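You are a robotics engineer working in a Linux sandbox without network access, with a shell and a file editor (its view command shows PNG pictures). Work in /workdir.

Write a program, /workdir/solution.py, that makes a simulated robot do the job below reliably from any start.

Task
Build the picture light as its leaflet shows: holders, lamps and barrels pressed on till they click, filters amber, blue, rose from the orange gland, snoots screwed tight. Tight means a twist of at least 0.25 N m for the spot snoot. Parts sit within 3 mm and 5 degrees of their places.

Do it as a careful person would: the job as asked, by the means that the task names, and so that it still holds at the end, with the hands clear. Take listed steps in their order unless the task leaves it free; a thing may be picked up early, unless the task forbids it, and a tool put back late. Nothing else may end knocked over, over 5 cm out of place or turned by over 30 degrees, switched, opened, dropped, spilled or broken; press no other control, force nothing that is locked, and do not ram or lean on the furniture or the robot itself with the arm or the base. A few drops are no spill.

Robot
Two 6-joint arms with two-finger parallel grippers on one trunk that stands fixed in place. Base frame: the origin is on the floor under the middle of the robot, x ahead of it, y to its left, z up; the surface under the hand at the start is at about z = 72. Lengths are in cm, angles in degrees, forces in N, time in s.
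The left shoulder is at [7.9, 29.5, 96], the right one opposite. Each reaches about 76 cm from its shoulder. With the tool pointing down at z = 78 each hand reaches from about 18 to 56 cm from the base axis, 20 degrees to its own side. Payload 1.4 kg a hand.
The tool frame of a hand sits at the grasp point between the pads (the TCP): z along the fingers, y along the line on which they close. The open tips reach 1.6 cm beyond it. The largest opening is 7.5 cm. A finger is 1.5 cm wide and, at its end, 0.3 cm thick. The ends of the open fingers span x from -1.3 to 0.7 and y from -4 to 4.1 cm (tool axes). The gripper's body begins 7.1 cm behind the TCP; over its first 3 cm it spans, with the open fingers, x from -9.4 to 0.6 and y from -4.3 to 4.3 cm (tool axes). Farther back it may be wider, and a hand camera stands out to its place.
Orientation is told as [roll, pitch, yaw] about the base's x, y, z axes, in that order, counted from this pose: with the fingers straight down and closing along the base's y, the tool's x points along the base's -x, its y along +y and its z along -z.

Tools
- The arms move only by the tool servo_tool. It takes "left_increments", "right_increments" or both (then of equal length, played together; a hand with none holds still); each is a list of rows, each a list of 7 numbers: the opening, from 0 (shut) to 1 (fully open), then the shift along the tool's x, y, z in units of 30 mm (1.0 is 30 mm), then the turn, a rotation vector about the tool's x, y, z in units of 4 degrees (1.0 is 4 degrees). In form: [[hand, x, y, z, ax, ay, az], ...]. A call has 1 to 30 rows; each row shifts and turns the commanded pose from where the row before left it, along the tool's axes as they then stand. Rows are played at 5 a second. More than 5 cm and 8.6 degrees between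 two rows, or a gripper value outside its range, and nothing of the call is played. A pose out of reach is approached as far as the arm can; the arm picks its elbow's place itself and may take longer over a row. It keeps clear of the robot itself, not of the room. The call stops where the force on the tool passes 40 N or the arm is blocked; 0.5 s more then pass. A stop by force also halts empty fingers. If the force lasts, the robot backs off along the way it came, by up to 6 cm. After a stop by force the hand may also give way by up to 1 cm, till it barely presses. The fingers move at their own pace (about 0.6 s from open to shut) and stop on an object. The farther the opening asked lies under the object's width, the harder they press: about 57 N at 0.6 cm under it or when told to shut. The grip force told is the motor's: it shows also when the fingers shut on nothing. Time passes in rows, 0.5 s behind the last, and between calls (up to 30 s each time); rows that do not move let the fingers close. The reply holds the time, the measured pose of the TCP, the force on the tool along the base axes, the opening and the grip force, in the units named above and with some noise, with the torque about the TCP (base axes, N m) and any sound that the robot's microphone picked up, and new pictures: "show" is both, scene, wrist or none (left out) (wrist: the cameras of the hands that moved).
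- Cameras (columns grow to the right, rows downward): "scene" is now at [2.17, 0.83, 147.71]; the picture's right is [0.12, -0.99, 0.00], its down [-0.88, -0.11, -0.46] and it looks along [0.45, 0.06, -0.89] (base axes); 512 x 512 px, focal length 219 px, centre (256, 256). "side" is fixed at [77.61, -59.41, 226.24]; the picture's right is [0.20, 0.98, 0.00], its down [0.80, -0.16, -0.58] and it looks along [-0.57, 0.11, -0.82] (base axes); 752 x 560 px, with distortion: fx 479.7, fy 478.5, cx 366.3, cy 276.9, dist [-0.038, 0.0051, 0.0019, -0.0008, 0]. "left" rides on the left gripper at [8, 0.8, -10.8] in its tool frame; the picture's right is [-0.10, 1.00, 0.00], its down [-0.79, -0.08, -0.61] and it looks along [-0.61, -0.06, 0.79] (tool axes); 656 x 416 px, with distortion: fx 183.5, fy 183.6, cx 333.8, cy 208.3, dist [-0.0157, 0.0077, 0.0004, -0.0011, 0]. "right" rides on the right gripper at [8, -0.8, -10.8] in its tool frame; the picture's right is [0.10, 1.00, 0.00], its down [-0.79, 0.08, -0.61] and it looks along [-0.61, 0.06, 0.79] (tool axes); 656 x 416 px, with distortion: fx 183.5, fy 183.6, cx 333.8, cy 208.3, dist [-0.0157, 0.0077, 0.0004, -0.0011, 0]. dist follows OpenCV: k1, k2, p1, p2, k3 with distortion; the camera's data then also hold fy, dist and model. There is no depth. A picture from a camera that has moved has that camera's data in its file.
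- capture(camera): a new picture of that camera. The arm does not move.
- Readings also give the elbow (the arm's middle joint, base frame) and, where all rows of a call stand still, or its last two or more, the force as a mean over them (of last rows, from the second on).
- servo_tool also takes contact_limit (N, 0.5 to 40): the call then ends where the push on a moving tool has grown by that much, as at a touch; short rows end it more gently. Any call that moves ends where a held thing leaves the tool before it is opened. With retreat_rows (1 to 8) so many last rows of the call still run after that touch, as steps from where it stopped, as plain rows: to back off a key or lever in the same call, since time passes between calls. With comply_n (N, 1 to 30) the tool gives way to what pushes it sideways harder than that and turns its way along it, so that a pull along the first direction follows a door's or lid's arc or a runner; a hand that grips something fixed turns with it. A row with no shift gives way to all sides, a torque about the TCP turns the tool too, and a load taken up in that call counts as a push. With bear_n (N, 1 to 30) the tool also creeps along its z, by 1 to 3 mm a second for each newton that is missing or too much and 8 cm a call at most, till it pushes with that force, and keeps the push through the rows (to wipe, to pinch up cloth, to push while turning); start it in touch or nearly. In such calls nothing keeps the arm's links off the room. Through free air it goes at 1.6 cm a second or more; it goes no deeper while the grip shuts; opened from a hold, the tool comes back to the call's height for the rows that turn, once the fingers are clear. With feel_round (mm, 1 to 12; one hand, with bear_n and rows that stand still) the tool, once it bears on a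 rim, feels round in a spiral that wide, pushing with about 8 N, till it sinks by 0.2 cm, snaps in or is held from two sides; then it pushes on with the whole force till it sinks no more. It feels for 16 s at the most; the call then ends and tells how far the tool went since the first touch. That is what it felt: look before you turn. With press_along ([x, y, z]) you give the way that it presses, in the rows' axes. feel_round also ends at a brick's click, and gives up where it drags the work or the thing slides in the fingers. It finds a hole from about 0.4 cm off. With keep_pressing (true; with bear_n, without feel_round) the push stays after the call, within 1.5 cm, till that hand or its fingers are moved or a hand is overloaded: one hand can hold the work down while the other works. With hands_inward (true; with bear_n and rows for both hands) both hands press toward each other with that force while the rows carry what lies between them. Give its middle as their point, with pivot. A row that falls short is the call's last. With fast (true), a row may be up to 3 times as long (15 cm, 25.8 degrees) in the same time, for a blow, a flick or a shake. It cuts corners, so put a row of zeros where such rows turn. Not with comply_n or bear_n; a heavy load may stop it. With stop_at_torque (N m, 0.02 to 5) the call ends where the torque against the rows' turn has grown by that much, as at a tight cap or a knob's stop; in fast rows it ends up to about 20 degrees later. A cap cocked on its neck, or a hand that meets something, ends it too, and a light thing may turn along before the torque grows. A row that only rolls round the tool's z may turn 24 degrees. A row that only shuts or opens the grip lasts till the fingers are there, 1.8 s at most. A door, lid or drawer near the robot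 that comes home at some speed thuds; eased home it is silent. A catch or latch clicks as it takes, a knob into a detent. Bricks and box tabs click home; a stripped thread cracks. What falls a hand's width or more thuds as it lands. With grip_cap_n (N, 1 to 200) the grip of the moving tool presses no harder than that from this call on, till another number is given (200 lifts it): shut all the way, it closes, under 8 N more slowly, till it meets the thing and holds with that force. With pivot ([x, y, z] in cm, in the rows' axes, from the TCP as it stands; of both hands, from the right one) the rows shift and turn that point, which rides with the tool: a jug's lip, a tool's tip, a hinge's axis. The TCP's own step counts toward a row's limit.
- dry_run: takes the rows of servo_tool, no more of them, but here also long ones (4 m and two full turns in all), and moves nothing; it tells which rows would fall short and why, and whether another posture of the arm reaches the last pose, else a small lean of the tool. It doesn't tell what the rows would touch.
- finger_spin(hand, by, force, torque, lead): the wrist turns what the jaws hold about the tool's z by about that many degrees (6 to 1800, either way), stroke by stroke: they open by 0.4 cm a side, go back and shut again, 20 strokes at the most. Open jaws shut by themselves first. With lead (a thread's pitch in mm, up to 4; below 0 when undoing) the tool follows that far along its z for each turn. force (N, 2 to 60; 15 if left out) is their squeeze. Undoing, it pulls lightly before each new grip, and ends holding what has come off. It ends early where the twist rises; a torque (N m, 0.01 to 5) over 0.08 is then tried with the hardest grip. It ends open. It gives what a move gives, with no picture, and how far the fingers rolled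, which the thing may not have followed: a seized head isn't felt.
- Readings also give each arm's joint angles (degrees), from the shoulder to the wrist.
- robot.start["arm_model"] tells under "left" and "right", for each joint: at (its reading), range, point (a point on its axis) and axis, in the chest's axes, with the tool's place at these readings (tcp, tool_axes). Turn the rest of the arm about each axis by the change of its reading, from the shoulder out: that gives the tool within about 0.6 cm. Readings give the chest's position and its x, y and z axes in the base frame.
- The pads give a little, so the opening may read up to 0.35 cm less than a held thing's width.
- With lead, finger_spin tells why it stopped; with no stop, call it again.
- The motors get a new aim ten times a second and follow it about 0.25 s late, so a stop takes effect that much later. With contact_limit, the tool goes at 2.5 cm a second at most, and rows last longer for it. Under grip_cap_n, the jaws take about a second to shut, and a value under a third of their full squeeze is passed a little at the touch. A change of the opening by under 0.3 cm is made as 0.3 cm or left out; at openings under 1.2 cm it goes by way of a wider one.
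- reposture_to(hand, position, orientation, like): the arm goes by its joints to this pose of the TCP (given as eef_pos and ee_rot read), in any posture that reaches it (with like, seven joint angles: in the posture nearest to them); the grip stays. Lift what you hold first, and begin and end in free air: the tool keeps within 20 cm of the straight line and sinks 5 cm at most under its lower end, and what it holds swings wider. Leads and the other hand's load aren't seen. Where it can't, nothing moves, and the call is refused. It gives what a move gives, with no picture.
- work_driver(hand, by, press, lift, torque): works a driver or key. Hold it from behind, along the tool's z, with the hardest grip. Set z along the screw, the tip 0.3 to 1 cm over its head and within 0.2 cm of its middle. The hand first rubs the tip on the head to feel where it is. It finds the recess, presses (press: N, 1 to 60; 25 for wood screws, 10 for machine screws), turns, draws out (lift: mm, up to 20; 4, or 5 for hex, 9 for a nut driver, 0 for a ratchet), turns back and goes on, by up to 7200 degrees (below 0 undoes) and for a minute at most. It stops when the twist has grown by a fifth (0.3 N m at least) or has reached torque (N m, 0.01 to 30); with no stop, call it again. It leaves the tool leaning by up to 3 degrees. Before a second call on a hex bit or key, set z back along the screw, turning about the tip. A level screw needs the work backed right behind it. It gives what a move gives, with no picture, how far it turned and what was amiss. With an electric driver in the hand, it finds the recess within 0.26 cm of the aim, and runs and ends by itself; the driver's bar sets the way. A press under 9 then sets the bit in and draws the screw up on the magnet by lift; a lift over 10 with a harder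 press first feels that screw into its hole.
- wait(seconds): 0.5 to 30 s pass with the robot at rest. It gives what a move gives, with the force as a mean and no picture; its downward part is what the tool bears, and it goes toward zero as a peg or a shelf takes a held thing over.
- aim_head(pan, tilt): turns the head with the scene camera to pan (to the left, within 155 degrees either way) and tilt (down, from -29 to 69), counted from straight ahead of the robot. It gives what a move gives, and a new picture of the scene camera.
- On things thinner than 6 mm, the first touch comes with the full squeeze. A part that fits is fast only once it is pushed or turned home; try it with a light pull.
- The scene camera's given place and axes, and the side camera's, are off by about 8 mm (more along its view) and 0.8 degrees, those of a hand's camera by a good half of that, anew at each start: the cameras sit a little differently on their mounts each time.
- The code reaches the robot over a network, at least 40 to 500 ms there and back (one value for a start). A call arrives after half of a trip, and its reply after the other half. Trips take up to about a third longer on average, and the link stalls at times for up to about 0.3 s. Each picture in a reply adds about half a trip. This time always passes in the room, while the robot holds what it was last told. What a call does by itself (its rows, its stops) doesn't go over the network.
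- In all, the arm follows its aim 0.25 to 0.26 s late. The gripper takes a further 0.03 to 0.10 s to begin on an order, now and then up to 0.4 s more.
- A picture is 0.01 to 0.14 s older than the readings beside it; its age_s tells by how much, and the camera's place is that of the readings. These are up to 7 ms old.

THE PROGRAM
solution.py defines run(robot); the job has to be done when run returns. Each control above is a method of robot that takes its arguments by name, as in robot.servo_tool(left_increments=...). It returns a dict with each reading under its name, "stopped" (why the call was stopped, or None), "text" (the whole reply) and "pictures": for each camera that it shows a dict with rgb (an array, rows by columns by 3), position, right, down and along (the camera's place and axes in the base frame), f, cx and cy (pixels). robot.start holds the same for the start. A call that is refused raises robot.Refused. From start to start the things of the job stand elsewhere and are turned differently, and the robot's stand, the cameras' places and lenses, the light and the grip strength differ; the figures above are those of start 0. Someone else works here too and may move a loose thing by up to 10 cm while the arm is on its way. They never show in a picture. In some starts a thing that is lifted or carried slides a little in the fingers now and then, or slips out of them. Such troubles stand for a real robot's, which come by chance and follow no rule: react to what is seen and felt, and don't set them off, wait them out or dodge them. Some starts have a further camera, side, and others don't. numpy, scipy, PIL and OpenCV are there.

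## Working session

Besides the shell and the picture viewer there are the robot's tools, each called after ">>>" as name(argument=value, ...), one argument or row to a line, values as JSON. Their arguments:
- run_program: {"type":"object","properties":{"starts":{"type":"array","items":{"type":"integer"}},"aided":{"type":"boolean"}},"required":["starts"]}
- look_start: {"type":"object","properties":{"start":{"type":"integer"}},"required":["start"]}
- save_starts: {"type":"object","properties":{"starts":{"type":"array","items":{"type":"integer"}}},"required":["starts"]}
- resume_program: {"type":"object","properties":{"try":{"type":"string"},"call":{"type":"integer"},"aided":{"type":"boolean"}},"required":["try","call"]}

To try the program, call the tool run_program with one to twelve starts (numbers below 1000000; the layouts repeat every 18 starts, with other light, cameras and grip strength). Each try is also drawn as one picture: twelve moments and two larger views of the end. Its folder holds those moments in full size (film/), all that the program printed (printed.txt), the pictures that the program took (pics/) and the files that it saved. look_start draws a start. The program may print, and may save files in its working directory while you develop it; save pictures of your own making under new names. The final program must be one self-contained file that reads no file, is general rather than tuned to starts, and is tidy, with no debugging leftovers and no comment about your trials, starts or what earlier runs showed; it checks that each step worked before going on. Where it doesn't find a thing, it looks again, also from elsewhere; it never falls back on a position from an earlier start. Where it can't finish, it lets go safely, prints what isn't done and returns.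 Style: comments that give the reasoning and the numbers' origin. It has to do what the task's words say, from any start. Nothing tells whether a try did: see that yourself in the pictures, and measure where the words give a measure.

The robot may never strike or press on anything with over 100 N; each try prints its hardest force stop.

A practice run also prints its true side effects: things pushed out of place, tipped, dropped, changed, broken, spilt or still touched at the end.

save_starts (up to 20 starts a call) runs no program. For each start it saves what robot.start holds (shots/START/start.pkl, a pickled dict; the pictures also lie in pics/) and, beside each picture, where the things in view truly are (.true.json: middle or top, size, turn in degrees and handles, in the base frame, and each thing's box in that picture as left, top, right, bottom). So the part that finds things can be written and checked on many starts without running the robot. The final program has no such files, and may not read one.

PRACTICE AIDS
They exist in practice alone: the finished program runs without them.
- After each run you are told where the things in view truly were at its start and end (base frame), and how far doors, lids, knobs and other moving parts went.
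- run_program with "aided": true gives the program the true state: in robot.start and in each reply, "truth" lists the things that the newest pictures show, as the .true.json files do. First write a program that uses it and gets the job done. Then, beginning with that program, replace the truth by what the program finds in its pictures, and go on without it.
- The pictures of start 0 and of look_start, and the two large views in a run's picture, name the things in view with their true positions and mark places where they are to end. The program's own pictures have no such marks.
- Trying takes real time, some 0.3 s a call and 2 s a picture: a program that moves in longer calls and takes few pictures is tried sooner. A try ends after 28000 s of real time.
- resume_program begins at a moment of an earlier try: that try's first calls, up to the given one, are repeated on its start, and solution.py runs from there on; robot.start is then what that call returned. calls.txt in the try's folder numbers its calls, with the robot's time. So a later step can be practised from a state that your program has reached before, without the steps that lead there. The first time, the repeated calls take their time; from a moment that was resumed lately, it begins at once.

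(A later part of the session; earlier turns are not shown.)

>>> run_program(
  starts=[84,85,86,87,88,89,90,91,92,93,94,95],
  aided=true,
)

```text
start 84: the program ran to its end; ended at 2122 s after 952 calls; force stops 0; side effects: none; picture: runs/044_start84/film.png
truly, at the start (base frame, cm): ceiling bar middle [44.9, 1.0, 74.5], turned -89.0 degrees; amber filter middle [55.2, 4.7, 73.9], turned 18.0 degrees; blue filter middle [27.9, -3.3, 73.9], turned -94.0 degrees; rose filter middle [35.6, 14.9, 73.9], turned 169.0 degrees; lamp holder middle [33.7, -34.7, 76.3], turned -89.0 degrees; spot lamp middle [56.6, 14.5, 75.0], turned -44.0 degrees; spot barrel middle [31.2, -24.7, 75.7], turned 172.0 degrees; spot snoot middle [31.8, 36.5, 75.0], turned -10.0 degrees; lamp holder middle [47.5, -49.9, 75.0], turned 109.0 degrees; spot lamp middle [28.8, 10.0, 75.0], turned 48.0 degrees; spot barrel middle [43.2, -24.1, 75.7], turned -35.0 degrees; spot snoot middle [40.8, 41.3, 74.7], turned -121.0 degrees; lamp holder middle [53.7, -25.8, 76.2], turned -103.0 degrees; spot lamp middle [56.5, 24.6, 75.0], turned -86.0 degrees; spot barrel middle [56.4, -17.2, 75.7], turned 49.0 degrees; spot snoot middle [54.7, 34.6, 75.0], turned -141.0 degrees
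truly, at the end (base frame, cm): ceiling bar middle [44.9, 1.0, 74.5], turned -89.0 degrees; amber filter middle [44.7, 11.2, 84.7], turned 45.0 degrees; blue filter middle [44.9, 0.2, 84.7], turned -72.0 degrees; rose filter middle [45.0, -10.9, 84.7], turned 127.0 degrees; lamp holder middle [45.1, -10.9, 77.6], turned -90.0 degrees; spot barrel middle [44.7, 11.1, 82.1], turned -179.0 degrees; spot snoot middle [44.7, 11.1, 85.6], turned -98.0 degrees; lamp holder middle [44.7, 11.1, 77.6], turned 90.0 degrees; spot lamp middle [45.1, -10.9, 81.5], turned 89.0 degrees; spot barrel middle [45.1, -10.9, 82.1], turned -27.0 degrees; spot snoot middle [44.9, 0.1, 85.6], turned 87.0 degrees; lamp holder middle [44.9, 0.1, 77.6], turned -90.0 degrees; spot lamp middle [44.7, 11.1, 81.4], turned -91.0 degrees; spot barrel middle [44.9, 0.1, 82.1], turned 69.0 degrees; spot snoot middle [45.1, -10.9, 85.6], turned 2.0 degrees; bag sealer plug middle [27.0, 60.3, 93.8], turned 180.0 degrees

start 85: the program ran to its end; ended at 1935 s after 931 calls; force stops 0; side effects: none; picture: runs/044_start85/film.png
truly, at the start (base frame, cm): ceiling bar middle [38.5, -3.4, 74.5], turned -93.0 degrees; amber filter middle [31.0, -2.8, 73.9], turned 9.0 degrees; blue filter middle [23.7, -12.5, 73.9], turned 44.0 degrees; rose filter middle [29.8, 16.7, 73.9], turned -92.0 degrees; lamp holder middle [24.8, -38.2, 76.3], turned -93.0 degrees; spot lamp middle [23.8, 26.3, 75.0], turned 52.0 degrees; spot barrel middle [23.0, -23.8, 75.7], turned 20.0 degrees; spot snoot middle [31.7, 32.5, 75.0], turned -95.0 degrees; lamp holder middle [34.2, -38.6, 76.3], turned -93.0 degrees; spot lamp middle [49.1, 33.6, 75.0], turned 42.0 degrees; spot barrel middle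 [39.9, -28.5, 75.7], turned -159.0 degrees; spot snoot middle [41.8, 28.1, 75.0], turned -5.0 degrees; lamp holder middle [44.4, -49.0, 73.9], turned 10.0 degrees; spot lamp middle [46.8, 21.3, 75.1], turned -93.0 degrees; spot barrel middle [47.6, -14.8, 75.7], turned 130.0 degrees; spot snoot middle [49.7, 8.3, 75.0], turned -39.0 degrees
truly, at the end (base frame, cm): ceiling bar middle [38.4, -3.4, 74.5], turned -93.0 degrees; amber filter middle [39.0, 6.7, 84.7], turned 24.0 degrees; blue filter middle [38.4, -4.3, 84.7], turned 82.0 degrees; rose filter middle [37.6, -15.2, 84.7], turned -180.0 degrees; lamp holder middle [38.4, -4.3, 77.6], turned -94.0 degrees; spot lamp middle [38.4, -4.3, 81.4], turned -93.0 degrees; spot barrel middle [37.7, -15.2, 82.1], turned 46.0 degrees; spot snoot middle [38.4, -4.3, 85.6], turned 154.0 degrees; lamp holder middle [37.8, -15.3, 77.7], turned -94.0 degrees; spot barrel middle [39.0, 6.7, 82.1], turned -111.0 degrees; spot snoot middle [39.0, 6.7, 85.6], turned -43.0 degrees; lamp holder middle [39.0, 6.7, 77.6], turned 86.0 degrees; spot lamp middle [37.8, -15.2, 81.5], turned -94.0 degrees; spot barrel middle [38.4, -4.3, 82.1], turned 117.0 degrees; spot snoot middle [37.7, -15.2, 85.6], turned 102.0 degrees; bag sealer plug middle [22.0, 55.3, 93.8], turned 180.0 degrees

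start 86: the program ran to its end; ended at 1984 s after 903 calls; force stops 0; side effects: none; picture: runs/044_start86/film.png
truly, at the start (base frame, cm): ceiling bar middle [45.2, 0.9, 74.5], turned -89.0 degrees; amber filter middle [55.9, -11.4, 73.9], turned -169.0 degrees; blue filter middle [32.0, -7.0, 73.9], turned -155.0 degrees; rose filter middle [32.1, 4.8, 73.9], turned 67.0 degrees; lamp holder middle [29.6, -39.3, 76.2], turned -67.0 degrees; spot lamp middle [30.9, 17.8, 75.0], turned -66.0 degrees; spot barrel middle [32.8, -19.7, 75.7], turned -69.0 degrees; spot snoot middle [33.3, 37.4, 75.0], turned -2.0 degrees; lamp holder middle [45.4, -44.0, 73.9], turned -32.0 degrees; spot lamp middle [55.4, 43.5, 73.3], turned -168.0 degrees; spot barrel middle [38.2, -28.4, 75.7], turned -32.0 degrees; spot snoot middle [41.7, 40.7, 74.8], turned 90.0 degrees; lamp holder middle [57.4, -23.7, 76.2], turned -63.0 degrees; spot lamp middle [55.2, 12.3, 75.0], turned 106.0 degrees; spot barrel middle [56.5, 3.4, 75.7], turned -85.0 degrees; spot snoot middle [55.7, 19.6, 75.0], turned -95.0 degrees
truly, at the end (base frame, cm): ceiling bar middle [45.2, 0.8, 74.5], turned -89.0 degrees; amber filter middle [45.0, 10.8, 84.7], turned 154.0 degrees; blue filter middle [45.2, -0.1, 84.7], turned -138.0 degrees; rose filter middle [45.4, -11.1, 84.7], turned -21.0 degrees; lamp holder middle [45.5, -11.1, 77.6], turned -90.0 degrees; spot barrel middle [45.4, -11.1, 82.1], turned -98.0 degrees; spot snoot middle [45.1, 10.9, 85.6], turned -125.0 degrees; lamp holder middle [45.1, 10.9, 77.6], turned 90.0 degrees; spot barrel middle [45.3, -0.1, 82.1], turned -5.0 degrees; spot snoot middle [45.4, -11.1, 85.6], turned -76.0 degrees; lamp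 holder middle [45.3, -0.1, 77.6], turned -90.0 degrees; spot barrel middle [45.1, 10.9, 82.1], turned -59.0 degrees; spot snoot middle [45.3, -0.1, 85.6], turned -124.0 degrees; bag sealer plug middle [27.0, 60.3, 93.8], turned 180.0 degrees; bag sealer cord middle [31.4, 63.7, 86.4]; pastel box middle [29.0, -52.3, 73.1], turned -2.0 degrees

start 87: the program ran to its end; ended at 2521 s after 1220 calls; force stops 0; side effects: none; picture: runs/044_start87/film.png
truly, at the start (base frame, cm): ceiling bar middle [35.6, -2.1, 74.5], turned -91.0 degrees; amber filter middle [47.0, -17.3, 73.9], turned -99.0 degrees; blue filter middle [19.2, -2.7, 73.9], turned -129.0 degrees; rose filter middle [47.6, 15.2, 73.9], turned -168.0 degrees; lamp holder middle [22.8, -37.2, 76.3], turned -91.0 degrees; spot lamp middle [25.2, 12.8, 75.0], turned 79.0 degrees; spot barrel middle [22.1, -24.4, 75.7], turned 128.0 degrees; spot snoot middle [24.4, 31.8, 75.0], turned 179.0 degrees; lamp holder middle [34.4, -56.5, 74.6], turned 169.0 degrees; spot lamp middle [29.3, 1.3, 75.0], turned 0.0 degrees; spot barrel middle [32.6, -24.2, 75.7], turned -47.0 degrees; spot snoot middle [33.2, 33.8, 75.0], turned 171.0 degrees; lamp holder middle [41.8, -37.6, 76.3], turned -91.0 degrees; spot lamp middle [35.8, 26.2, 75.0], turned -154.0 degrees; spot barrel middle [43.1, -28.2, 75.7], turned 118.0 degrees; spot snoot middle [42.2, 35.9, 75.0], turned 115.0 degrees
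truly, at the end (base frame, cm): ceiling bar middle [35.6, -2.1, 74.5], turned -92.0 degrees; amber filter middle [35.8, 8.0, 84.7], turned -81.0 degrees; blue filter middle [35.5, -2.9, 84.7], turned 136.0 degrees; rose filter middle [35.2, -14.0, 84.7], turned 144.0 degrees; lamp holder middle [35.5, -3.0, 77.6], turned -93.0 degrees; spot barrel middle [35.2, -14.0, 82.1], turned 161.0 degrees; spot snoot middle [35.2, -14.0, 85.6], turned 33.0 degrees; lamp holder middle [35.8, 8.0, 77.6], turned -93.0 degrees; spot barrel middle [35.5, -3.0, 82.1], turned 167.0 degrees; spot snoot middle [35.5, -3.0, 85.6], turned -35.0 degrees; lamp holder middle [35.2, -14.0, 77.6], turned -93.0 degrees; spot lamp middle [35.5, -3.0, 81.4], turned -93.0 degrees; spot barrel middle [35.8, 8.0, 82.1], turned 169.0 degrees; spot snoot middle [35.8, 8.0, 85.6], turned 27.0 degrees; bag sealer plug middle [17.0, 55.3, 93.8], turned 180.0 degrees; bag sealer cord middle [21.4, 58.7, 86.4]

start 88: the program ran to its end; ended at 1889 s after 830 calls; force stops 0; side effects: none; picture: runs/044_start88/film.png
truly, at the start (base frame, cm): ceiling bar middle [40.7, 6.0, 74.5], turned -92.0 degrees; amber filter middle [28.6, 1.8, 73.9], turned -167.0 degrees; blue filter middle [26.0, -9.6, 73.9], turned 64.0 degrees; rose filter middle [49.9, 1.4, 73.9], turned -96.0 degrees; lamp holder middle [27.7, -29.0, 76.3], turned -92.0 degrees; spot lamp middle [30.6, 22.8, 75.0], turned -72.0 degrees; spot barrel middle [30.3, -20.5, 75.7], turned -17.0 degrees; spot snoot middle [26.8, 38.8, 75.0], turned -157.0 degrees; lamp holder middle [51.5, -7.5, 76.2], turned 46.0 degrees; spot lamp middle [31.4, 13.9, 75.0], turned -155.0 degrees; spot barrel middle [37.4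, -20.3, 75.7], turned -92.0 degrees; spot snoot middle [40.2, 46.0, 74.8], turned -32.0 degrees; lamp holder middle [54.7, -38.3, 73.9], turned 149.0 degrees; spot lamp middle [46.3, 35.5, 75.0], turned -117.0 degrees; spot barrel middle [46.8, -16.3, 75.7], turned -146.0 degrees; spot snoot middle [49.2, 12.2, 75.0], turned -20.0 degrees
truly, at the end (base frame, cm): ceiling bar middle [40.7, 6.1, 74.5], turned -92.0 degrees; amber filter middle [41.0, 16.2, 84.7], turned -105.0 degrees; blue filter middle [40.6, 5.2, 84.7], turned 103.0 degrees; rose filter middle [40.2, -5.8, 84.7], turned -134.0 degrees; lamp holder middle [40.3, -5.8, 77.6], turned -93.0 degrees; spot lamp middle [40.6, 5.2, 81.4], turned -93.0 degrees; spot barrel middle [41.0, 16.2, 82.1], turned 12.0 degrees; spot snoot middle [40.6, 5.2, 85.6], turned 88.0 degrees; lamp holder middle [40.6, 5.2, 77.6], turned 87.0 degrees; spot barrel middle [40.6, 5.2, 82.1], turned -54.0 degrees; spot snoot middle [40.3, -5.9, 85.6], turned 179.0 degrees; lamp holder middle [41.0, 16.2, 77.6], turned -93.0 degrees; spot barrel middle [40.3, -5.9, 82.1], turned -98.0 degrees; spot snoot middle [41.0, 16.2, 85.6], turned -50.0 degrees; pastel box middle [24.0, -47.3, 73.1], turned -2.0 degrees; fern stamp middle [35.0, -47.3, 73.2], turned -94.0 degrees

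start 89: the program ran to its end; ended at 2192 s after 1042 calls; force stops 0; side effects: none; picture: runs/044_start89/film.png
truly, at the start (base frame, cm): ceiling bar middle [46.0, 10.9, 74.5], turned -90.0 degrees; amber filter middle [29.7, 9.8, 73.9], turned -45.0 degrees; blue filter middle [38.1, -1.8, 73.9], turned 19.0 degrees; rose filter middle [34.0, 19.9, 73.9], turned -90.0 degrees; lamp holder middle [30.1, -34.7, 74.6], turned -97.0 degrees; spot lamp middle [30.2, 45.9, 75.0], turned -153.0 degrees; spot barrel middle [38.5, -12.4, 75.7], turned -46.0 degrees; spot snoot middle [35.5, 27.9, 75.0], turned -62.0 degrees; lamp holder middle [40.2, -34.3, 74.6], turned 92.0 degrees; spot lamp middle [57.1, 30.4, 75.0], turned 102.0 degrees; spot barrel middle [54.7, -31.5, 75.3], turned 22.0 degrees; spot snoot middle [41.6, 47.3, 75.0], turned 120.0 degrees; lamp holder middle [57.9, -5.6, 76.2], turned -108.0 degrees; spot lamp middle [54.2, 11.5, 75.0], turned 34.0 degrees; spot barrel middle [51.4, -18.1, 75.7], turned -125.0 degrees; spot snoot middle [51.6, 42.1, 75.0], turned 153.0 degrees
truly, at the end (base frame, cm): ceiling bar middle [46.0, 10.9, 74.5], turned -90.0 degrees; amber filter middle [46.0, 21.1, 84.7], turned -117.0 degrees; blue filter middle [46.0, 10.0, 84.7], turned -18.0 degrees; rose filter middle [45.8, -1.0, 84.7], turned -125.0 degrees; lamp holder middle [46.0, 21.0, 77.6], turned -91.0 degrees; spot lamp middle [46.0, 21.0, 81.4], turned 90.0 degrees; spot barrel middle [46.0, 21.0, 82.1], turned -119.0 degrees; spot snoot middle [46.0, 21.0, 85.6], turned -124.0 degrees; lamp holder middle [46.0, 10.0, 77.6], turned 89.0 degrees; spot lamp middle [45.9, -1.0, 81.5], turned 90.0 degrees; spot barrel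 middle [46.0, 10.0, 82.1], turned 147.0 degrees; spot snoot middle [45.8, -1.0, 85.6], turned 24.0 degrees; lamp holder middle [45.9, -1.0, 77.6], turned -91.0 degrees; spot lamp middle [46.0, 10.0, 81.4], turned 90.0 degrees; spot barrel middle [45.9, -1.0, 82.1], turned -122.0 degrees; spot snoot middle [46.0, 10.0, 85.6], turned 78.0 degrees

start 90: the program ran to its end; ended at 1906 s after 931 calls; force stops 0; side effects: none; picture: runs/044_start90/film.png
truly, at the start (base frame, cm): ceiling bar middle [34.9, 5.8, 74.5], turned -89.0 degrees; amber filter middle [19.8, 2.1, 73.9], turned -14.0 degrees; blue filter middle [21.2, -6.7, 73.9], turned 89.0 degrees; rose filter middle [45.9, 1.7, 73.9], turned -91.0 degrees; lamp holder middle [22.2, -23.4, 76.2], turned -104.0 degrees; spot lamp middle [47.1, 29.6, 75.0], turned 62.0 degrees; spot barrel middle [18.5, -14.5, 75.7], turned 82.0 degrees; spot snoot middle [19.5, 43.2, 75.0], turned 11.0 degrees; lamp holder middle [45.6, -9.6, 76.2], turned -64.0 degrees; spot lamp middle [25.7, 22.6, 75.0], turned 7.0 degrees; spot barrel middle [35.8, -20.1, 75.7], turned 172.0 degrees; spot snoot middle [46.1, 18.2, 75.0], turned 43.0 degrees; lamp holder middle [40.8, -38.0, 73.9], turned 178.0 degrees; spot lamp middle [21.7, 16.5, 75.0], turned 169.0 degrees; spot barrel middle [46.1, -23.7, 75.7], turned -113.0 degrees; spot snoot middle [36.0, 36.7, 75.0], turned 105.0 degrees
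truly, at the end (base frame, cm): ceiling bar middle [34.8, 5.8, 74.5], turned -89.0 degrees; amber filter middle [34.6, 16.0, 84.7], turned 10.0 degrees; blue filter middle [34.8, 4.9, 84.7], turned 165.0 degrees; rose filter middle [35.0, -6.0, 84.7], turned -139.0 degrees; lamp holder middle [35.0, -6.1, 77.6], turned -90.0 degrees; spot lamp middle [35.0, -6.1, 81.5], turned 91.0 degrees; spot barrel middle [34.6, 15.9, 82.1], turned 83.0 degrees; spot snoot middle [35.0, -6.1, 85.6], turned 125.0 degrees; lamp holder middle [34.8, 4.9, 77.6], turned -90.0 degrees; spot lamp middle [34.8, 4.9, 81.4], turned -90.0 degrees; spot barrel middle [35.0, -6.1, 82.1], turned -162.0 degrees; spot snoot middle [34.6, 15.9, 85.6], turned 55.0 degrees; lamp holder middle [34.6, 15.9, 77.6], turned -90.0 degrees; spot lamp middle [34.6, 15.9, 81.4], turned 89.0 degrees; spot barrel middle [34.8, 4.9, 82.1], turned -74.0 degrees; spot snoot middle [34.8, 4.9, 85.6], turned 11.0 degrees

start 91: the program ran to its end; ended at 2809 s after 1513 calls; force stops 0; side effects: none; picture: runs/044_start91/film.png
truly, at the start (base frame, cm): ceiling bar middle [46.3, 7.6, 74.5], turned 95.0 degrees; amber filter middle [37.4, -14.3, 73.9], turned -2.0 degrees; blue filter middle [31.4, -2.6, 73.9], turned 70.0 degrees; rose filter middle [24.3, 5.0, 73.9], turned 133.0 degrees; lamp holder middle [28.7, -24.7, 76.2], turned -20.0 degrees; spot lamp middle [24.2, 20.2, 75.0], turned -142.0 degrees; spot barrel middle [28.7, -12.9, 75.7], turned 116.0 degrees; spot snoot middle [24.5, 37.9, 75.0], turned -171.0 degrees; lamp holder middle [47.2, -25.0, 76.2], turned -117.0 degrees; spot lamp middle [36.9, 25.9, 75.0], turned -144.0 degrees; spot barrel middle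 [48.6, -14.0, 75.7], turned 3.0 degrees; spot snoot middle [38.6, 40.5, 75.0], turned 180.0 degrees; lamp holder middle [46.1, -36.0, 76.2], turned 164.0 degrees; spot lamp middle [30.9, 45.7, 73.3], turned -180.0 degrees; spot barrel middle [35.9, 7.1, 75.7], turned 119.0 degrees; spot snoot middle [51.2, 40.7, 75.0], turned -45.0 degrees
truly, at the end (base frame, cm): ceiling bar middle [46.4, 7.6, 74.5], turned 96.0 degrees; amber filter middle [37.5, -14.3, 73.9], turned -2.0 degrees; blue filter middle [31.4, -2.6, 73.9], turned 70.0 degrees; lamp holder middle [45.3, 19.5, 77.6], turned 96.0 degrees; spot lamp middle [45.3, 19.5, 81.4], turned -82.0 degrees; spot barrel middle [28.8, -12.9, 75.7], turned 116.0 degrees; spot snoot middle [24.6, 37.9, 75.0], turned -171.0 degrees; lamp holder middle [46.3, 8.5, 77.6], turned -84.0 degrees; spot lamp middle [56.5, 13.7, 73.3], turned -15.0 degrees; spot barrel middle [48.7, -14.0, 75.7], turned 3.0 degrees; spot snoot middle [38.6, 40.5, 75.0], turned 180.0 degrees; lamp holder middle [47.4, -2.5, 77.7], turned -85.0 degrees; spot lamp middle [47.5, -2.5, 81.5], turned 97.0 degrees; spot barrel middle [35.9, 7.1, 75.7], turned 119.0 degrees; spot snoot middle [51.2, 40.7, 75.0], turned -45.0 degrees; leaflet middle [67.4, 27.0, 85.3], turned -90.0 degrees

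start 92: the program ran to its end; ended at 2606 s after 1202 calls; force stops 0; side effects: none; picture: runs/044_start92/film.png
truly, at the start (base frame, cm): ceiling bar middle [49.2, -1.8, 74.5], turned -92.0 degrees; amber filter middle [39.7, -5.0, 73.9], turned -83.0 degrees; blue filter middle [34.6, -14.9, 73.9], turned 1.0 degrees; rose filter middle [40.6, 8.2, 73.9], turned 99.0 degrees; lamp holder middle [36.6, -44.4, 74.4], turned 134.0 degrees; spot lamp middle [59.4, 14.1, 75.0], turned -118.0 degrees; spot barrel middle [32.8, -23.3, 75.7], turned 161.0 degrees; spot snoot middle [35.1, 35.5, 75.0], turned 80.0 degrees; lamp holder middle [46.0, -45.7, 73.9], turned 178.0 degrees; spot lamp middle [38.7, 15.2, 75.0], turned -124.0 degrees; spot barrel middle [46.0, -28.1, 75.7], turned -92.0 degrees; spot snoot middle [46.4, 31.4, 75.0], turned 168.0 degrees; lamp holder middle [60.8, -18.1, 76.2], turned -19.0 degrees; spot lamp middle [60.9, 1.3, 75.0], turned 122.0 degrees; spot barrel middle [58.4, -29.2, 75.7], turned -121.0 degrees; spot snoot middle [54.9, 33.8, 75.0], turned 169.0 degrees
truly, at the end (base frame, cm): ceiling bar middle [49.1, -1.8, 74.5], turned -92.0 degrees; amber filter middle [49.4, 8.3, 84.7], turned -118.0 degrees; blue filter middle [49.1, -2.6, 84.7], turned -11.0 degrees; rose filter middle [48.7, -13.7, 84.7], turned 77.0 degrees; lamp holder middle [49.1, -2.7, 77.6], turned -93.0 degrees; spot lamp middle [49.4, 8.3, 81.4], turned -93.0 degrees; spot barrel middle [49.4, 8.3, 82.1], turned -155.0 degrees; spot snoot middle [49.4, 8.3, 85.6], turned 29.0 degrees; lamp holder middle [49.4, 8.3, 77.6], turned -93.0 degrees; spot lamp middle [49.1, -2.7, 81.5], turned -96.0 degrees; spot barrel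 middle [48.7, -13.7, 82.1], turned -118.0 degrees; spot snoot middle [49.1, -2.6, 85.6], turned 105.0 degrees; lamp holder middle [48.7, -13.7, 77.6], turned -93.0 degrees; spot lamp middle [48.7, -13.7, 81.4], turned 88.0 degrees; spot barrel middle [49.1, -2.6, 82.1], turned -100.0 degrees; spot snoot middle [48.7, -13.7, 85.6], turned -40.0 degrees

start 93: the program ran to its end; ended at 2288 s after 1095 calls; force stops 0; side effects: none; picture: runs/044_start93/film.png
truly, at the start (base frame, cm): ceiling bar middle [50.0, 0.9, 74.5], turned -91.0 degrees; amber filter middle [37.9, -1.9, 73.9], turned 17.0 degrees; blue filter middle [60.7, -14.2, 73.9], turned 167.0 degrees; rose filter middle [39.8, 16.3, 73.9], turned -142.0 degrees; lamp holder middle [39.0, -18.2, 76.2], turned -12.0 degrees; spot lamp middle [51.0, 21.5, 74.5], turned 21.0 degrees; spot barrel middle [37.1, 5.4, 75.7], turned -11.0 degrees; spot snoot middle [37.8, 37.1, 75.0], turned -169.0 degrees; lamp holder middle [42.1, -27.0, 75.1], turned 6.0 degrees; spot lamp middle [32.5, 13.1, 75.0], turned 18.0 degrees; spot barrel middle [46.2, -21.0, 75.7], turned 88.0 degrees; spot snoot middle [50.5, 41.4, 74.6], turned 87.0 degrees; lamp holder middle [60.8, -44.9, 74.6], turned -84.0 degrees; spot lamp middle [62.8, 14.5, 75.0], turned -168.0 degrees; spot barrel middle [54.6, -24.9, 75.7], turned -118.0 degrees; spot snoot middle [59.1, 35.1, 75.0], turned -66.0 degrees
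truly, at the end (base frame, cm): ceiling bar middle [50.0, 1.0, 74.5], turned -91.0 degrees; amber filter middle [50.2, 11.0, 84.7], turned 55.0 degrees; blue filter middle [50.0, 0.1, 84.7], turned 151.0 degrees; rose filter middle [49.8, -10.9, 84.7], turned -168.0 degrees; lamp holder middle [49.8, -10.9, 77.6], turned 88.0 degrees; spot lamp middle [50.0, 0.0, 81.4], turned 89.0 degrees; spot barrel middle [50.2, 11.1, 82.1], turned 10.0 degrees; spot snoot middle [50.0, 0.0, 85.6], turned 92.0 degrees; lamp holder middle [50.0, 0.0, 77.6], turned 88.0 degrees; spot barrel middle [49.8, -10.9, 82.1], turned 57.0 degrees; spot snoot middle [49.9, -10.9, 85.6], turned -41.0 degrees; lamp holder middle [50.2, 11.1, 77.6], turned -92.0 degrees; spot lamp middle [50.2, 11.1, 81.4], turned -91.0 degrees; spot barrel middle [50.0, 0.0, 82.1], turned -141.0 degrees; spot snoot middle [50.2, 11.1, 85.6], turned -99.0 degrees; bag sealer plug middle [32.0, 60.3, 93.8], turned 180.0 degrees

start 94: the program ran to its end; ended at 3295 s after 1386 calls; force stops 0; side effects: none; picture: runs/044_start94/film.png
truly, at the start (base frame, cm): ceiling bar middle [45.2, 6.3, 74.5], turned -89.0 degrees; amber filter middle [56.2, 19.9, 73.9], turned -113.0 degrees; blue filter middle [32.2, -12.3, 73.9], turned 166.0 degrees; rose filter middle [31.8, 3.0, 73.9], turned 58.0 degrees; lamp holder middle [33.7, -29.3, 76.3], turned -89.0 degrees; spot lamp middle [30.9, 24.3, 75.0], turned -36.0 degrees; spot barrel middle [29.3, -22.0, 75.7], turned 117.0 degrees; spot snoot middle [28.5, 45.9, 74.6], turned -27.0 degrees; lamp holder middle [48.1, -21.4, 76.2], turned 113.0 degrees; spot lamp middle [55.8, 7.8, 75.0], turned 34.0 degrees; spot barrel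 middle [57.2, -19.4, 75.7], turned 38.0 degrees; spot snoot middle [42.1, 39.8, 75.0], turned -179.0 degrees; lamp holder middle [40.8, -19.3, 76.2], turned 88.0 degrees; spot lamp middle [41.2, 26.9, 74.5], turned -170.0 degrees; spot barrel middle [54.6, -11.2, 75.7], turned 48.0 degrees; spot snoot middle [53.4, 42.1, 75.0], turned -24.0 degrees
truly, at the end (base frame, cm): ceiling bar middle [44.3, 6.1, 74.5], turned -92.0 degrees; amber filter middle [44.6, 16.2, 84.7], turned -126.0 degrees; blue filter middle [44.3, 5.2, 84.7], turned 75.0 degrees; rose filter middle [43.9, -5.8, 84.7], turned 55.0 degrees; lamp holder middle [44.6, 16.2, 77.6], turned -93.0 degrees; spot lamp middle [44.6, 16.2, 81.4], turned -96.0 degrees; spot barrel middle [44.6, 16.2, 82.1], turned 161.0 degrees; spot snoot middle [44.2, 5.2, 85.6], turned -152.0 degrees; lamp holder middle [43.9, -5.7, 77.6], turned 87.0 degrees; spot lamp middle [44.2, 5.2, 81.4], turned 86.0 degrees; spot barrel middle [44.2, 5.2, 82.1], turned 23.0 degrees; spot snoot middle [44.6, 16.2, 85.6], turned 135.0 degrees; lamp holder middle [44.2, 5.2, 77.6], turned 87.0 degrees; spot lamp middle [43.9, -5.7, 81.5], turned -95.0 degrees; spot barrel middle [43.9, -5.7, 82.1], turned 70.0 degrees; spot snoot middle [43.9, -5.7, 85.6], turned -63.0 degrees

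start 95: the program ran to its end; ended at 2156 s after 1007 calls; force stops 1, the hardest at 40 N; side effects: none; picture: runs/044_start95/film.png
truly, at the start (base frame, cm): ceiling bar middle [43.7, 0.4, 74.5], turned -93.0 degrees; amber filter middle [33.0, 4.7, 73.9], turned 34.0 degrees; blue filter middle [35.4, 14.9, 73.9], turned 102.0 degrees; rose filter middle [31.7, -16.8, 73.9], turned -95.0 degrees; lamp holder middle [32.0, -3.4, 76.2], turned 66.0 degrees; spot lamp middle [48.9, 33.4, 75.0], turned 76.0 degrees; spot barrel middle [38.6, -24.1, 75.7], turned -7.0 degrees; spot snoot middle [41.2, 40.7, 74.7], turned -128.0 degrees; lamp holder middle [39.4, -34.9, 76.3], turned -93.0 degrees; spot lamp middle [56.6, 21.0, 75.0], turned 28.0 degrees; spot barrel middle [28.9, -45.3, 74.4], turned -3.0 degrees; spot snoot middle [56.0, 34.6, 75.0], turned 166.0 degrees; lamp holder middle [55.0, -17.9, 76.2], turned 66.0 degrees; spot lamp middle [34.8, 21.3, 75.0], turned 95.0 degrees; spot barrel middle [51.4, -30.0, 75.7], turned -159.0 degrees; spot snoot middle [54.5, 9.9, 75.0], turned 149.0 degrees
truly, at the end (base frame, cm): ceiling bar middle [43.6, 0.3, 74.5], turned -93.0 degrees; amber filter middle [44.1, 10.5, 84.7], turned 44.0 degrees; blue filter middle [43.5, -0.6, 84.7], turned 88.0 degrees; rose filter middle [43.0, -11.6, 84.7], turned -130.0 degrees; lamp holder middle [44.2, 10.4, 77.6], turned 86.0 degrees; spot barrel middle [43.6, -0.6, 82.1], turned 14.0 degrees; spot snoot middle [43.6, -0.6, 85.6], turned 56.0 degrees; lamp holder middle [43.0, -11.6, 77.6], turned -94.0 degrees; spot lamp middle [43.6, -0.6, 81.4], turned 87.0 degrees; spot barrel middle [44.2, 10.4, 82.1], turned 50.0 degrees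; spot snoot middle [44.2, 10.4, 85.6], turned 133.0 degrees; lamp holder middle [43.6, -0.6, 77.6], turned 86.0 degrees; spot lamp middle [43.0, -11.5, 81.5], turned 87.0 degrees; spot barrel middle [43.0, -11.5, 82.1], turned -138.0 degrees; spot snoot middle [43.0, -11.5, 85.6], turned -93.0 degrees; bag sealer plug middle [27.0, 60.3, 93.8], turned 180.0 degrees
```

```bash
cd /workdir; for s in 84 85 86 87 88 89 90 92 93 94 95; do echo "== $s: $(grep RESULT runs/044_start$s/out.txt | cut -c1-200)"; grep -E "TROUBLE|GAVE|Error|thud|crack" runs/044_start$s/out.txt | cut -c1-150; done
```

```text
== 84: [155 296s] RESULT snoot t20 e0.3 dt1 | holder t180 e0.3 dt-0 MISSING []
== 85: [91 144s] RESULT holder t68 e0.3 dt-0 MISSING []
[538 1010s] TROUBLE the fingers did not close on the rose as planned 
== 86: [111 206s] RESULT snoot t24 e0.3 dt-0 | holder t69 e0.3 dt-1 | lamp t68 e0.2 dt0 MISSING []
[556 1070s] TROUBLE no clear way leads there 
[794 1694s] TROUBLE the snoot does not find its barrel 
== 87: [91 146s] RESULT holder t95 e0.3 dt-3 MISSING []
[259 483s] TROUBLE the holder does not find its socket 
[352 661s] TROUBLE the holder does not find its socket 
[442 840s] TROUBLE the holder does not find its socket 
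[1006 1965s] TROUBLE no clear way leads there 
== 88: [100 174s] RESULT snoot t24 e0.1 dt1 | holder t68 e0.3 dt-0 MISSING []
== 89: [131 250s] RESULT barrel t24 e0.3 dt-2 | holder t92 e0.3 dt0 | holder t92 e0.2 dt0 MISSING []
[460 944s] TROUBLE the lamp does not find its socket 
[818 1622s] TROUBLE the snoot is not where it was 
== 90: [91 140s] RESULT holder t68 e0.3 dt-0 MISSING []
[557 1010s] TROUBLE the fingers did not close on the rose as planned 
== 92: [100 173s] RESULT holder t68 e0.3 dt-0 | holder t84 e0.4 dt-1 MISSING []
[113 212s] TROUBLE the holder is not where it was 
[680 1354s] TROUBLE the blue does not lie as it should on its barrel 
[691 1380s] TROUBLE stopped in row 3 (right hand): the held thing left the tool; the commanded pose is now the measured one 
[777 1537s] TROUBLE the blue does not lie as it should on its barrel 
== 93: [133 258s] RESULT holder t68 e0.2 dt-0 | snoot t19 e0.2 dt0 | holder t92 e0.4 dt0 | lamp t68 e0.0 dt0 MISSING []
[196 402s] TROUBLE stopped in row 8 (right hand): the held thing left the tool; the commanded pose is now the measured one 
[220 437s] TROUBLE the holder is not where it was 
[743 1428s] TROUBLE the fingers did not close on the rose as planned 
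== 94: [98 186s] RESULT snoot t19 e0.1 dt-2 | lamp t68 e0.1 dt0 MISSING []
[532 1098s] TROUBLE the lamp does not find its socket 
[538 1114s] TROUBLE something lies under the lamp 
[988 2137s] TROUBLE the snoot does not find its barrel 
[1033 2277s] TROUBLE the snoot does not find its barrel 
[1077 2409s] TROUBLE the snoot does not find its barrel 
[1105 2476s] TROUBLE the snoot does not lie as it should on its barrel 
[1138 2550s] TROUBLE the snoot does not lie as it should on its barrel 
== 95: [100 160s] RESULT snoot t22 e0.1 dt2 | barrel t90 e0.1 dt0 MISSING []
[187 322s] TROUBLE the holder is not where it was 
[703 1377s] TROUBLE the snoot does not find its barrel 
[749 1508s] TROUBLE the snoot does not find its barrel 
```

```bash
cd /workdir; grep -E "RESULT|FETCH|MOUNT|TROUBLE|GAVE|stop\?|put down|plug|width|thud|lying|socket\?|CHECK" runs/044_start91/out.txt | cut -c1-170 | head -120
```

```text
[89 149s] lying? [31.08 46.35 72.  ] 0.6 lamp 0.63 ('lamp', 68)
[89 149s] RESULT lamp t68 e0.5 dt0 MISSING []
[89 149s] CHECKPOINT found call 89
[89 149s] FETCH holder [ 47.83 -35.19  76.  ] tilt 0 slot 2 right cost 0.5 lean 15.0 width 4.9
[97 180s] width 4.86
[99 182s] MOUNT holder 2 cost 0.3 spin 0
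[119 219s] CHECKPOINT n1 call 119
[119 219s] FETCH holder [ 48.65 -24.12  76.14] tilt 0 slot 1 right cost 1.4 lean 35.0 width 4.9
[125 233s] width 4.89
[127 235s] MOUNT holder 1 cost 1.0 spin 180
[204 372s] TROUBLE the holder does not find its socket 
[205 376s] stop? 6.2 11.1 [32.8  16.51 73.2 ] 0
[210 402s] put down [ 0.07  0.05 -0.  ]
[213 407s] FETCH holder [32.84 16.28 76.13] tilt 0 slot 0 left cost 0.2 lean 5.0 width 4.9
[223 434s] width 4.86
[225 436s] MOUNT holder 1 cost 0.2 spin 180
[243 467s] CHECKPOINT n2 call 243
[243 467s] FETCH holder [ 30.17 -24.22  76.07] tilt 0 slot 0 left cost 1.8 lean 35.0 width 4.9
[251 489s] width 4.86
[253 491s] MOUNT holder 0 cost 1.1 spin 0
[266 516s] CHECKPOINT n3 call 266
[266 516s] FETCH lamp [37.45 26.59 74.87] tilt 0 slot 1 left cost 0.5 lean 15.0 width 3.38
[273 537s] width 3.35
[280 551s] plug 0.23 30.4 [37.89  0.3  90.01] 17.0
[280 551s] MOUNT lamp 1 cost 0.4 spin 180
[424 804s] TROUBLE the lamp does not find its socket 
[425 809s] stop? 9.3 7.5 [36.89 22.21 73.85] 68
[430 823s] plug 0.05 138.1 [37.63  0.15 90.6 ] 16.0
[433 829s] plug 0.08 165.0 [37.63  0.15 90.6 ] 25.0
[436 835s] plug 0.01 130.8 [37.63  0.15 90.6 ] 31.0
[436 835s] TROUBLE the lamp's plug does not show clearly 
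[436 835s] stop? 9.3 25.5 [36.89 22.21 73.85] 68
[446 864s] TROUBLE stopped in row 22 (left hand): the force on the tool changed by as much as was asked; the commanded pose now lies on the row's line, as far along as th
[447 868s] stop? inf 25.7 [31.18 16.51 73.85] 68
[453 882s] plug 0.36 8.3 [37.82  0.2  90.23] 17.0
[453 882s] MOUNT lamp 0 cost 0.6 spin 180
[590 1121s] TROUBLE the lamp does not find its socket 
[590 1121s] stop? inf 55.4 [31.18 16.51 73.85] 68
[595 1133s] plug 0.38 172.3 [37.64  0.13 90.08] 17.0
[595 1133s] MOUNT lamp 1 cost 2.1 spin 180
[727 1361s] TROUBLE the lamp does not find its socket 
[728 1365s] stop? inf 97.6 [31.18 16.51 73.85] 68
[733 1376s] plug 0.31 1.4 [37.71  0.22 90.47] 16.0
[733 1376s] MOUNT lamp 2 cost 2.1 spin 180
[923 1688s] TROUBLE the lamp does not find its socket 
[924 1693s] stop? inf 151.6 [31.18 16.51 73.85] 68
[929 1704s] plug 0.38 2.2 [37.91  0.11 90.53] 17.0
[929 1704s] MOUNT lamp 2 cost 5.1 spin 180
[1108 1999s] TROUBLE the lamp does not find its socket 
[1109 2004s] stop? inf 217.6 [31.18 16.51 73.85] 68
[1114 2015s] plug 0.3 1.5 [37.75  0.16 90.7 ] 17.0
[1114 2015s] MOUNT lamp 2 cost 9.0 spin 180
[1279 2290s] TROUBLE the lamp does not find its socket 
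[1280 2294s] stop? inf 295.1 [31.18 16.51 73.85] 68
[1285 2306s] plug 0.2 176.8 [37.87  0.21 90.65] 16.0
[1298 2334s] FETCH lamp [47.07  9.3  81.95] tilt 0 slot 2 left cost 0.9 lean 25.0 width 3.38
[1305 2355s] width 0.0
[1305 2355s] TROUBLE the fingers did not close on the lamp as planned 
[1316 2375s] on socket? 2 0.37
[1316 2375s] on socket? 1 0.3
[1316 2375s] on socket? 0 0.35
[1325 2395s] lying? [57.05 14.89 72.  ] 0.52 lamp 0.65 ('lamp', 68)
[1325 2395s] FETCH lamp [24.82 20.57 74.9 ] tilt 0 slot 0 left cost 2.2 lean 5.0 width 3.38
[1332 2418s] width 3.35
[1340 2434s] plug 0.55 36.3 [37.71  0.16 90.53] 17.0
[1340 2434s] MOUNT lamp 0 cost 1.2 spin 180
[1365 2481s] CHECKPOINT n4 call 1365
[1365 2481s] FETCH lamp [31.24 46.28 73.17] tilt 68 slot 2 left cost 11.3 lean 105.0 width 3.38
[1371 2498s] width 3.35
[1373 2500s] stop? 9.5 inf [29.11 19.46 73.85] 68
[1378 2510s] put down [-0.12 -0.06 -0.15]
[1381 2515s] FETCH lamp [29.38 20.53 74.55] tilt 67 slot 1 left cost 3.7 lean 35.0 width 3.38
[1388 2531s] width 3.35
[1395 2544s] plug 0.64 168.6 [37.94  0.19 90.09] 17.0
[1395 2544s] MOUNT lamp 2 cost 1.5 spin 0
[1418 2587s] CHECKPOINT n5 call 1418
[1418 2587s] FETCH lamp [57.09 14.66 73.3 ] tilt 68 slot 1 left cost inf lean -175.0 width 3.38
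[1418 2587s] TROUBLE no hand can get at the lamp 
[1427 2602s] on socket? 1 0.31
[1436 2623s] lying? [57.1  14.79 72.  ] 0.66 lamp 0.7 ('lamp', 68)
[1436 2623s] FETCH lamp [57.12 14.62 73.27] tilt 68 slot 1 left cost inf lean -175.0 width 3.38
[1436 2623s] TROUBLE no hand can get at the lamp 
[1446 2646s] on socket? 1 0.33
[1455 2666s] lying? [57.08 14.81 72.  ] 0.66 lamp 0.7 ('lamp', 68)
[1455 2666s] FETCH lamp [57.1  14.64 73.29] tilt 68 slot 1 left cost inf lean -175.0 width 3.38
[1455 2666s] TROUBLE no hand can get at the lamp 
[1465 2689s] on socket? 1 0.33
[1474 2710s] lying? [57.1 14.8 72. ] 0.65 lamp 0.7 ('lamp', 68)
[1474 2710s] FETCH lamp [57.11 14.63 73.27] tilt 68 slot 1 left cost inf lean -175.0 width 3.38
[1474 2710s] TROUBLE no hand can get at the lamp 
[1484 2733s] on socket? 1 0.31
[1493 2754s] lying? [57.08 14.8  72.  ] 0.66 lamp 0.71 ('lamp', 68)
[1493 2754s] FETCH lamp [57.12 14.62 73.27] tilt 68 slot 1 left cost inf lean -175.0 width 3.38
[1493 2754s] TROUBLE no hand can get at the lamp 
[1503 2777s] on socket? 1 0.32
[1512 2797s] lying? [57.1 14.8 72. ] 0.65 lamp 0.71 ('lamp', 68)
[1512 2797s] FETCH lamp [57.12 14.62 73.27] tilt 68 slot 1 left cost inf lean -175.0 width 3.38
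[1512 2797s] TROUBLE no hand can get at the lamp 
[1513 2809s] GAVE UP lamp
```

```bash
cd /workdir; awk -F'[][ ]' '$2>=127 && $2<=204' runs/044_start91/out.txt | grep -vE "straight|unloaded|held|  bar " | cut -c1-210 | head -50; echo ....; awk -F'[][ ]' '$2>=266 && $2<=345' runs/044_start91/out.txt | cut -c1-230 | head -60
```

```text
[127 235s] round [0.76 0.89]
[127 235s] MOUNT holder 1 cost 1.0 spin 180
[131 240s] bar 0.98
[131 240s] hover 0.67 sunk 0.3 in-area mm2 4.16 [0. 0. 0.]
[133 244s] bar 0.97
[138 253s] peck 0 aim [0. 0. 0.] reached [-2.06 -1.85  0.97] chance 0.05 
[145 266s] peck 1 aim [ 0.4   0.4  -0.11] reached [-0.66  0.84  1.19] chance 0.12 
[147 270s] press 14 [-0.25 -0.21  0.91] [ 1.53  2.07 14.7 ] False
[153 281s] peck 2 aim [1.2  1.2  0.02] reached [0.95 1.96 0.87] chance 0.07 holder[46.1, 8.3, 78.8] y-86 t3
[156 285s] bar 0.96
[158 289s] peck 3 aim [ 0.  -0.4  0.2] reached [ 0.24 -0.71  1.16] chance 0.07 
[163 299s] peck 4 aim [1.6  1.6  0.15] reached [0.62 2.73 0.53] chance 0.07 holder[46.1, 8.4, 78.7] y-86 t4
[169 310s] peck 5 aim [-0.8  -0.4   0.15] reached [-0.62 -0.08  1.55] chance 0.03 
[172 314s] bar 0.94
[174 318s] peck 6 aim [2.   1.2  0.16] reached [0.68 2.12 0.66] chance 0.09 holder[46.0, 8.4, 78.7] y-82 t5
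[178 325s] peck 7 aim [2.4  1.6  0.12] reached [2.17 2.27 0.47] chance 0.05 holder[46.2, 8.4, 78.7] y-88 t4
[184 336s] peck 8 aim [2.   4.   0.09] reached [0.91 4.65 0.73] chance 0.02 holder[46.1, 8.6, 78.8] y-84 t5
[186 338s] bar 0.97
[188 343s] peck 9 aim [-1.2   1.6   0.15] reached [-0.35  2.25  0.76] chance 0.03 holder[45.9, 8.5, 78.8] y-84 t4
[195 355s] peck 10 aim [3.2  4.   0.13] reached [1.34 4.8  1.39] chance 0.02 holder[46.2, 8.6, 78.8] y-89 t5
[202 368s] peck 11 aim [-2.4  -2.8   0.24] reached [-1.08  2.67  1.22] chance 0.0 holder[45.9, 8.4, 78.8] y-80 t6
[204 372s] TROUBLE the holder does not find its socket 
....
[266 516s] CHECKPOINT n3 call 266
[266 516s] FETCH lamp [37.45 26.59 74.87] tilt 0 slot 1 left cost 0.5 lean 15.0 width 3.38
[270 526s] round [0.93 0.73]
[270 526s] seen 1 0.55 [ 0.12 -0.14 -0.  ] [ 0.03  0.06 -0.  ]
[271 531s] reach [-0.58 -0.04 -0.44] step [-0.    2.91  0.   -2.2   0.    0.  ] lag [-0.22  0.94  0.5  -0.7   0.05  0.45] lean [0.02 1.06 0.06]
[272 536s] reach [0.06 0.12 0.02] step [-0.    2.06  0.   -1.57  0.    0.  ] lag [ 0.19  1.28 -0.09 -0.52 -0.03 -0.57] lean [-0.   -0.68  0.11]
[273 537s] width 3.35
[275 539s] held lamp [0.86 0.86] lean 17.9 moved [ 0.19 -0.   -0.07]
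[275 539s] round [0.76 0.73]
[280 551s] plug 0.23 30.4 [37.89  0.3  90.01] 17.0
[280 551s] MOUNT lamp 1 cost 0.4 spin 180
[286 563s] held lamp [0.75 0.72] lean 17.8 moved [0.07 0.05 0.22]
[286 563s] bar 0.97
[286 563s] stack 0.97 [ 1.66 -0.37  0.83] [0.07 0.09 0.02]
[286 563s] hover 0.62 sunk 0.3 in-area mm2 1.6 [ 0.   -0.04  0.  ]
[292 574s] held lamp [0.61 0.64 0.41 0.36 0.47 0.59 0.65 0.6  0.32 0.36 0.56 0.58] lean 27.9 moved [ 0.7  -0.2  -0.09]
[292 574s] bar 0.96
[292 574s] stack 1.0 [ 1.77 -0.39  0.69] [0.08 0.14 0.02]
[297 584s] peck 0 aim [ 0.  -0.4  0. ] reached [ 2.12 -0.74  2.03] chance 0.01 holder[46.2, 8.5, 77.7] y-84 t1 t lamp[46.8, 8.9, 82.4] y-81 t7
[303 595s] peck 1 aim [-0.8  -0.8   1.08] reached [0.62 0.02 1.81] chance 0.07 holder[46.2, 8.5, 77.7] y-84 t1 t lamp[46.7, 9.0, 82.4] y-81 t7
[308 604s] peck 2 aim [-0.8  -1.2   1.28] reached [-0.56 -1.7   2.08] chance 0.18 holder[46.2, 8.5, 77.7] y-84 t1 t lamp[46.6, 8.8, 82.4] y-83 t6
[309 606s] straight [-0.08 -0.3   0.  ] [-0.05 -0.25  0.62] [-3.74  3.33  5.8 ]
[310 608s] press 14 [-0.14 -0.29  0.51] [-0.25  0.22 12.74] False
[311 610s] unloaded [ 0.01 -0.16  0.64] [ 0.77 -0.39  4.  ]
[313 613s] held lamp [0.8  0.74] lean 27.9 moved [ 0.02 -0.05  0.04]
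[313 613s] bar 0.93
[313 613s] stack 0.95 [0.69 0.6  0.54] [0.06 0.18 0.03]
[318 622s] peck 3 aim [-1.6  -1.2   1.42] reached [-3.07  0.74 -0.06] chance 0.03 holder[46.3, 8.5, 77.7] y-84 t1 t lamp[46.1, 8.9, 82.4] y-80 t14
[323 631s] peck 4 aim [-1.2  -1.2   1.16] reached [-3.79 -0.12 -2.3 ] chance 0.13 holder[46.3, 8.5, 77.7] y-84 t1 t lamp[46.1, 8.9, 82.1] y-82 t14
[324 634s] straight [-0.23 -0.12  0.  ] [-0.42  0.07  0.19] [-4.22  3.37  6.19]
[325 636s] press 14 [-0.51  0.01  0.13] [-1.2   1.33 12.16] False
[326 637s] press 22 [-0.7   0.05 -0.01] [-1.56  0.92 20.99] False
[327 639s] press 28 [-1.01  0.16 -0.34] [-0.72  0.31 25.98] False
[328 641s] press 33 [-1.22  0.36 -0.7 ] [-2.04  0.73 29.57] False
[329 642s]   | servo_tool stopped in row 4 (left hand): the arm was blocked; the commanded pose is now the measured one
[331 644s] press 38 [-0.5   0.1   0.21] [0.3 0.2 1. ] False
[332 647s]   | servo_tool stopped in row 9 (left hand): the arm was blocked; the commanded pose is now the measured one
[334 648s] press 44 [-0.52  0.07  0.22] [-0.9  0.3  1.5] False
[334 648s] unloaded [-0.52  0.07  0.22] [-0.9  0.3  1.5]
[340 660s] peck 5 aim [-1.6  -1.2   1.14] reached [-1.3  -0.81  0.02] chance 0.21 holder[46.2, 8.5, 77.6] y-84 t0 t lamp[46.4, 8.8, 82.3] y-83 t15
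[341 662s] straight [-0.36  0.06  0.  ] [-0.16 -0.08  0.47] [-5.03  2.63  6.34]
[342 664s] press 14 [-0.23 -0.11  0.43] [ 0.57  0.24 11.92] False
[343 666s] press 22 [-0.37  0.02  0.26] [ 0.32 -0.01 20.13] False
[344 668s] press 28 [-0.65  0.23 -0.14] [-2.19  1.35 25.53] False
[345 669s] press 33 [-0.77  0.24 -0.4 ] [ 0.59 -0.59 29.07] False
```

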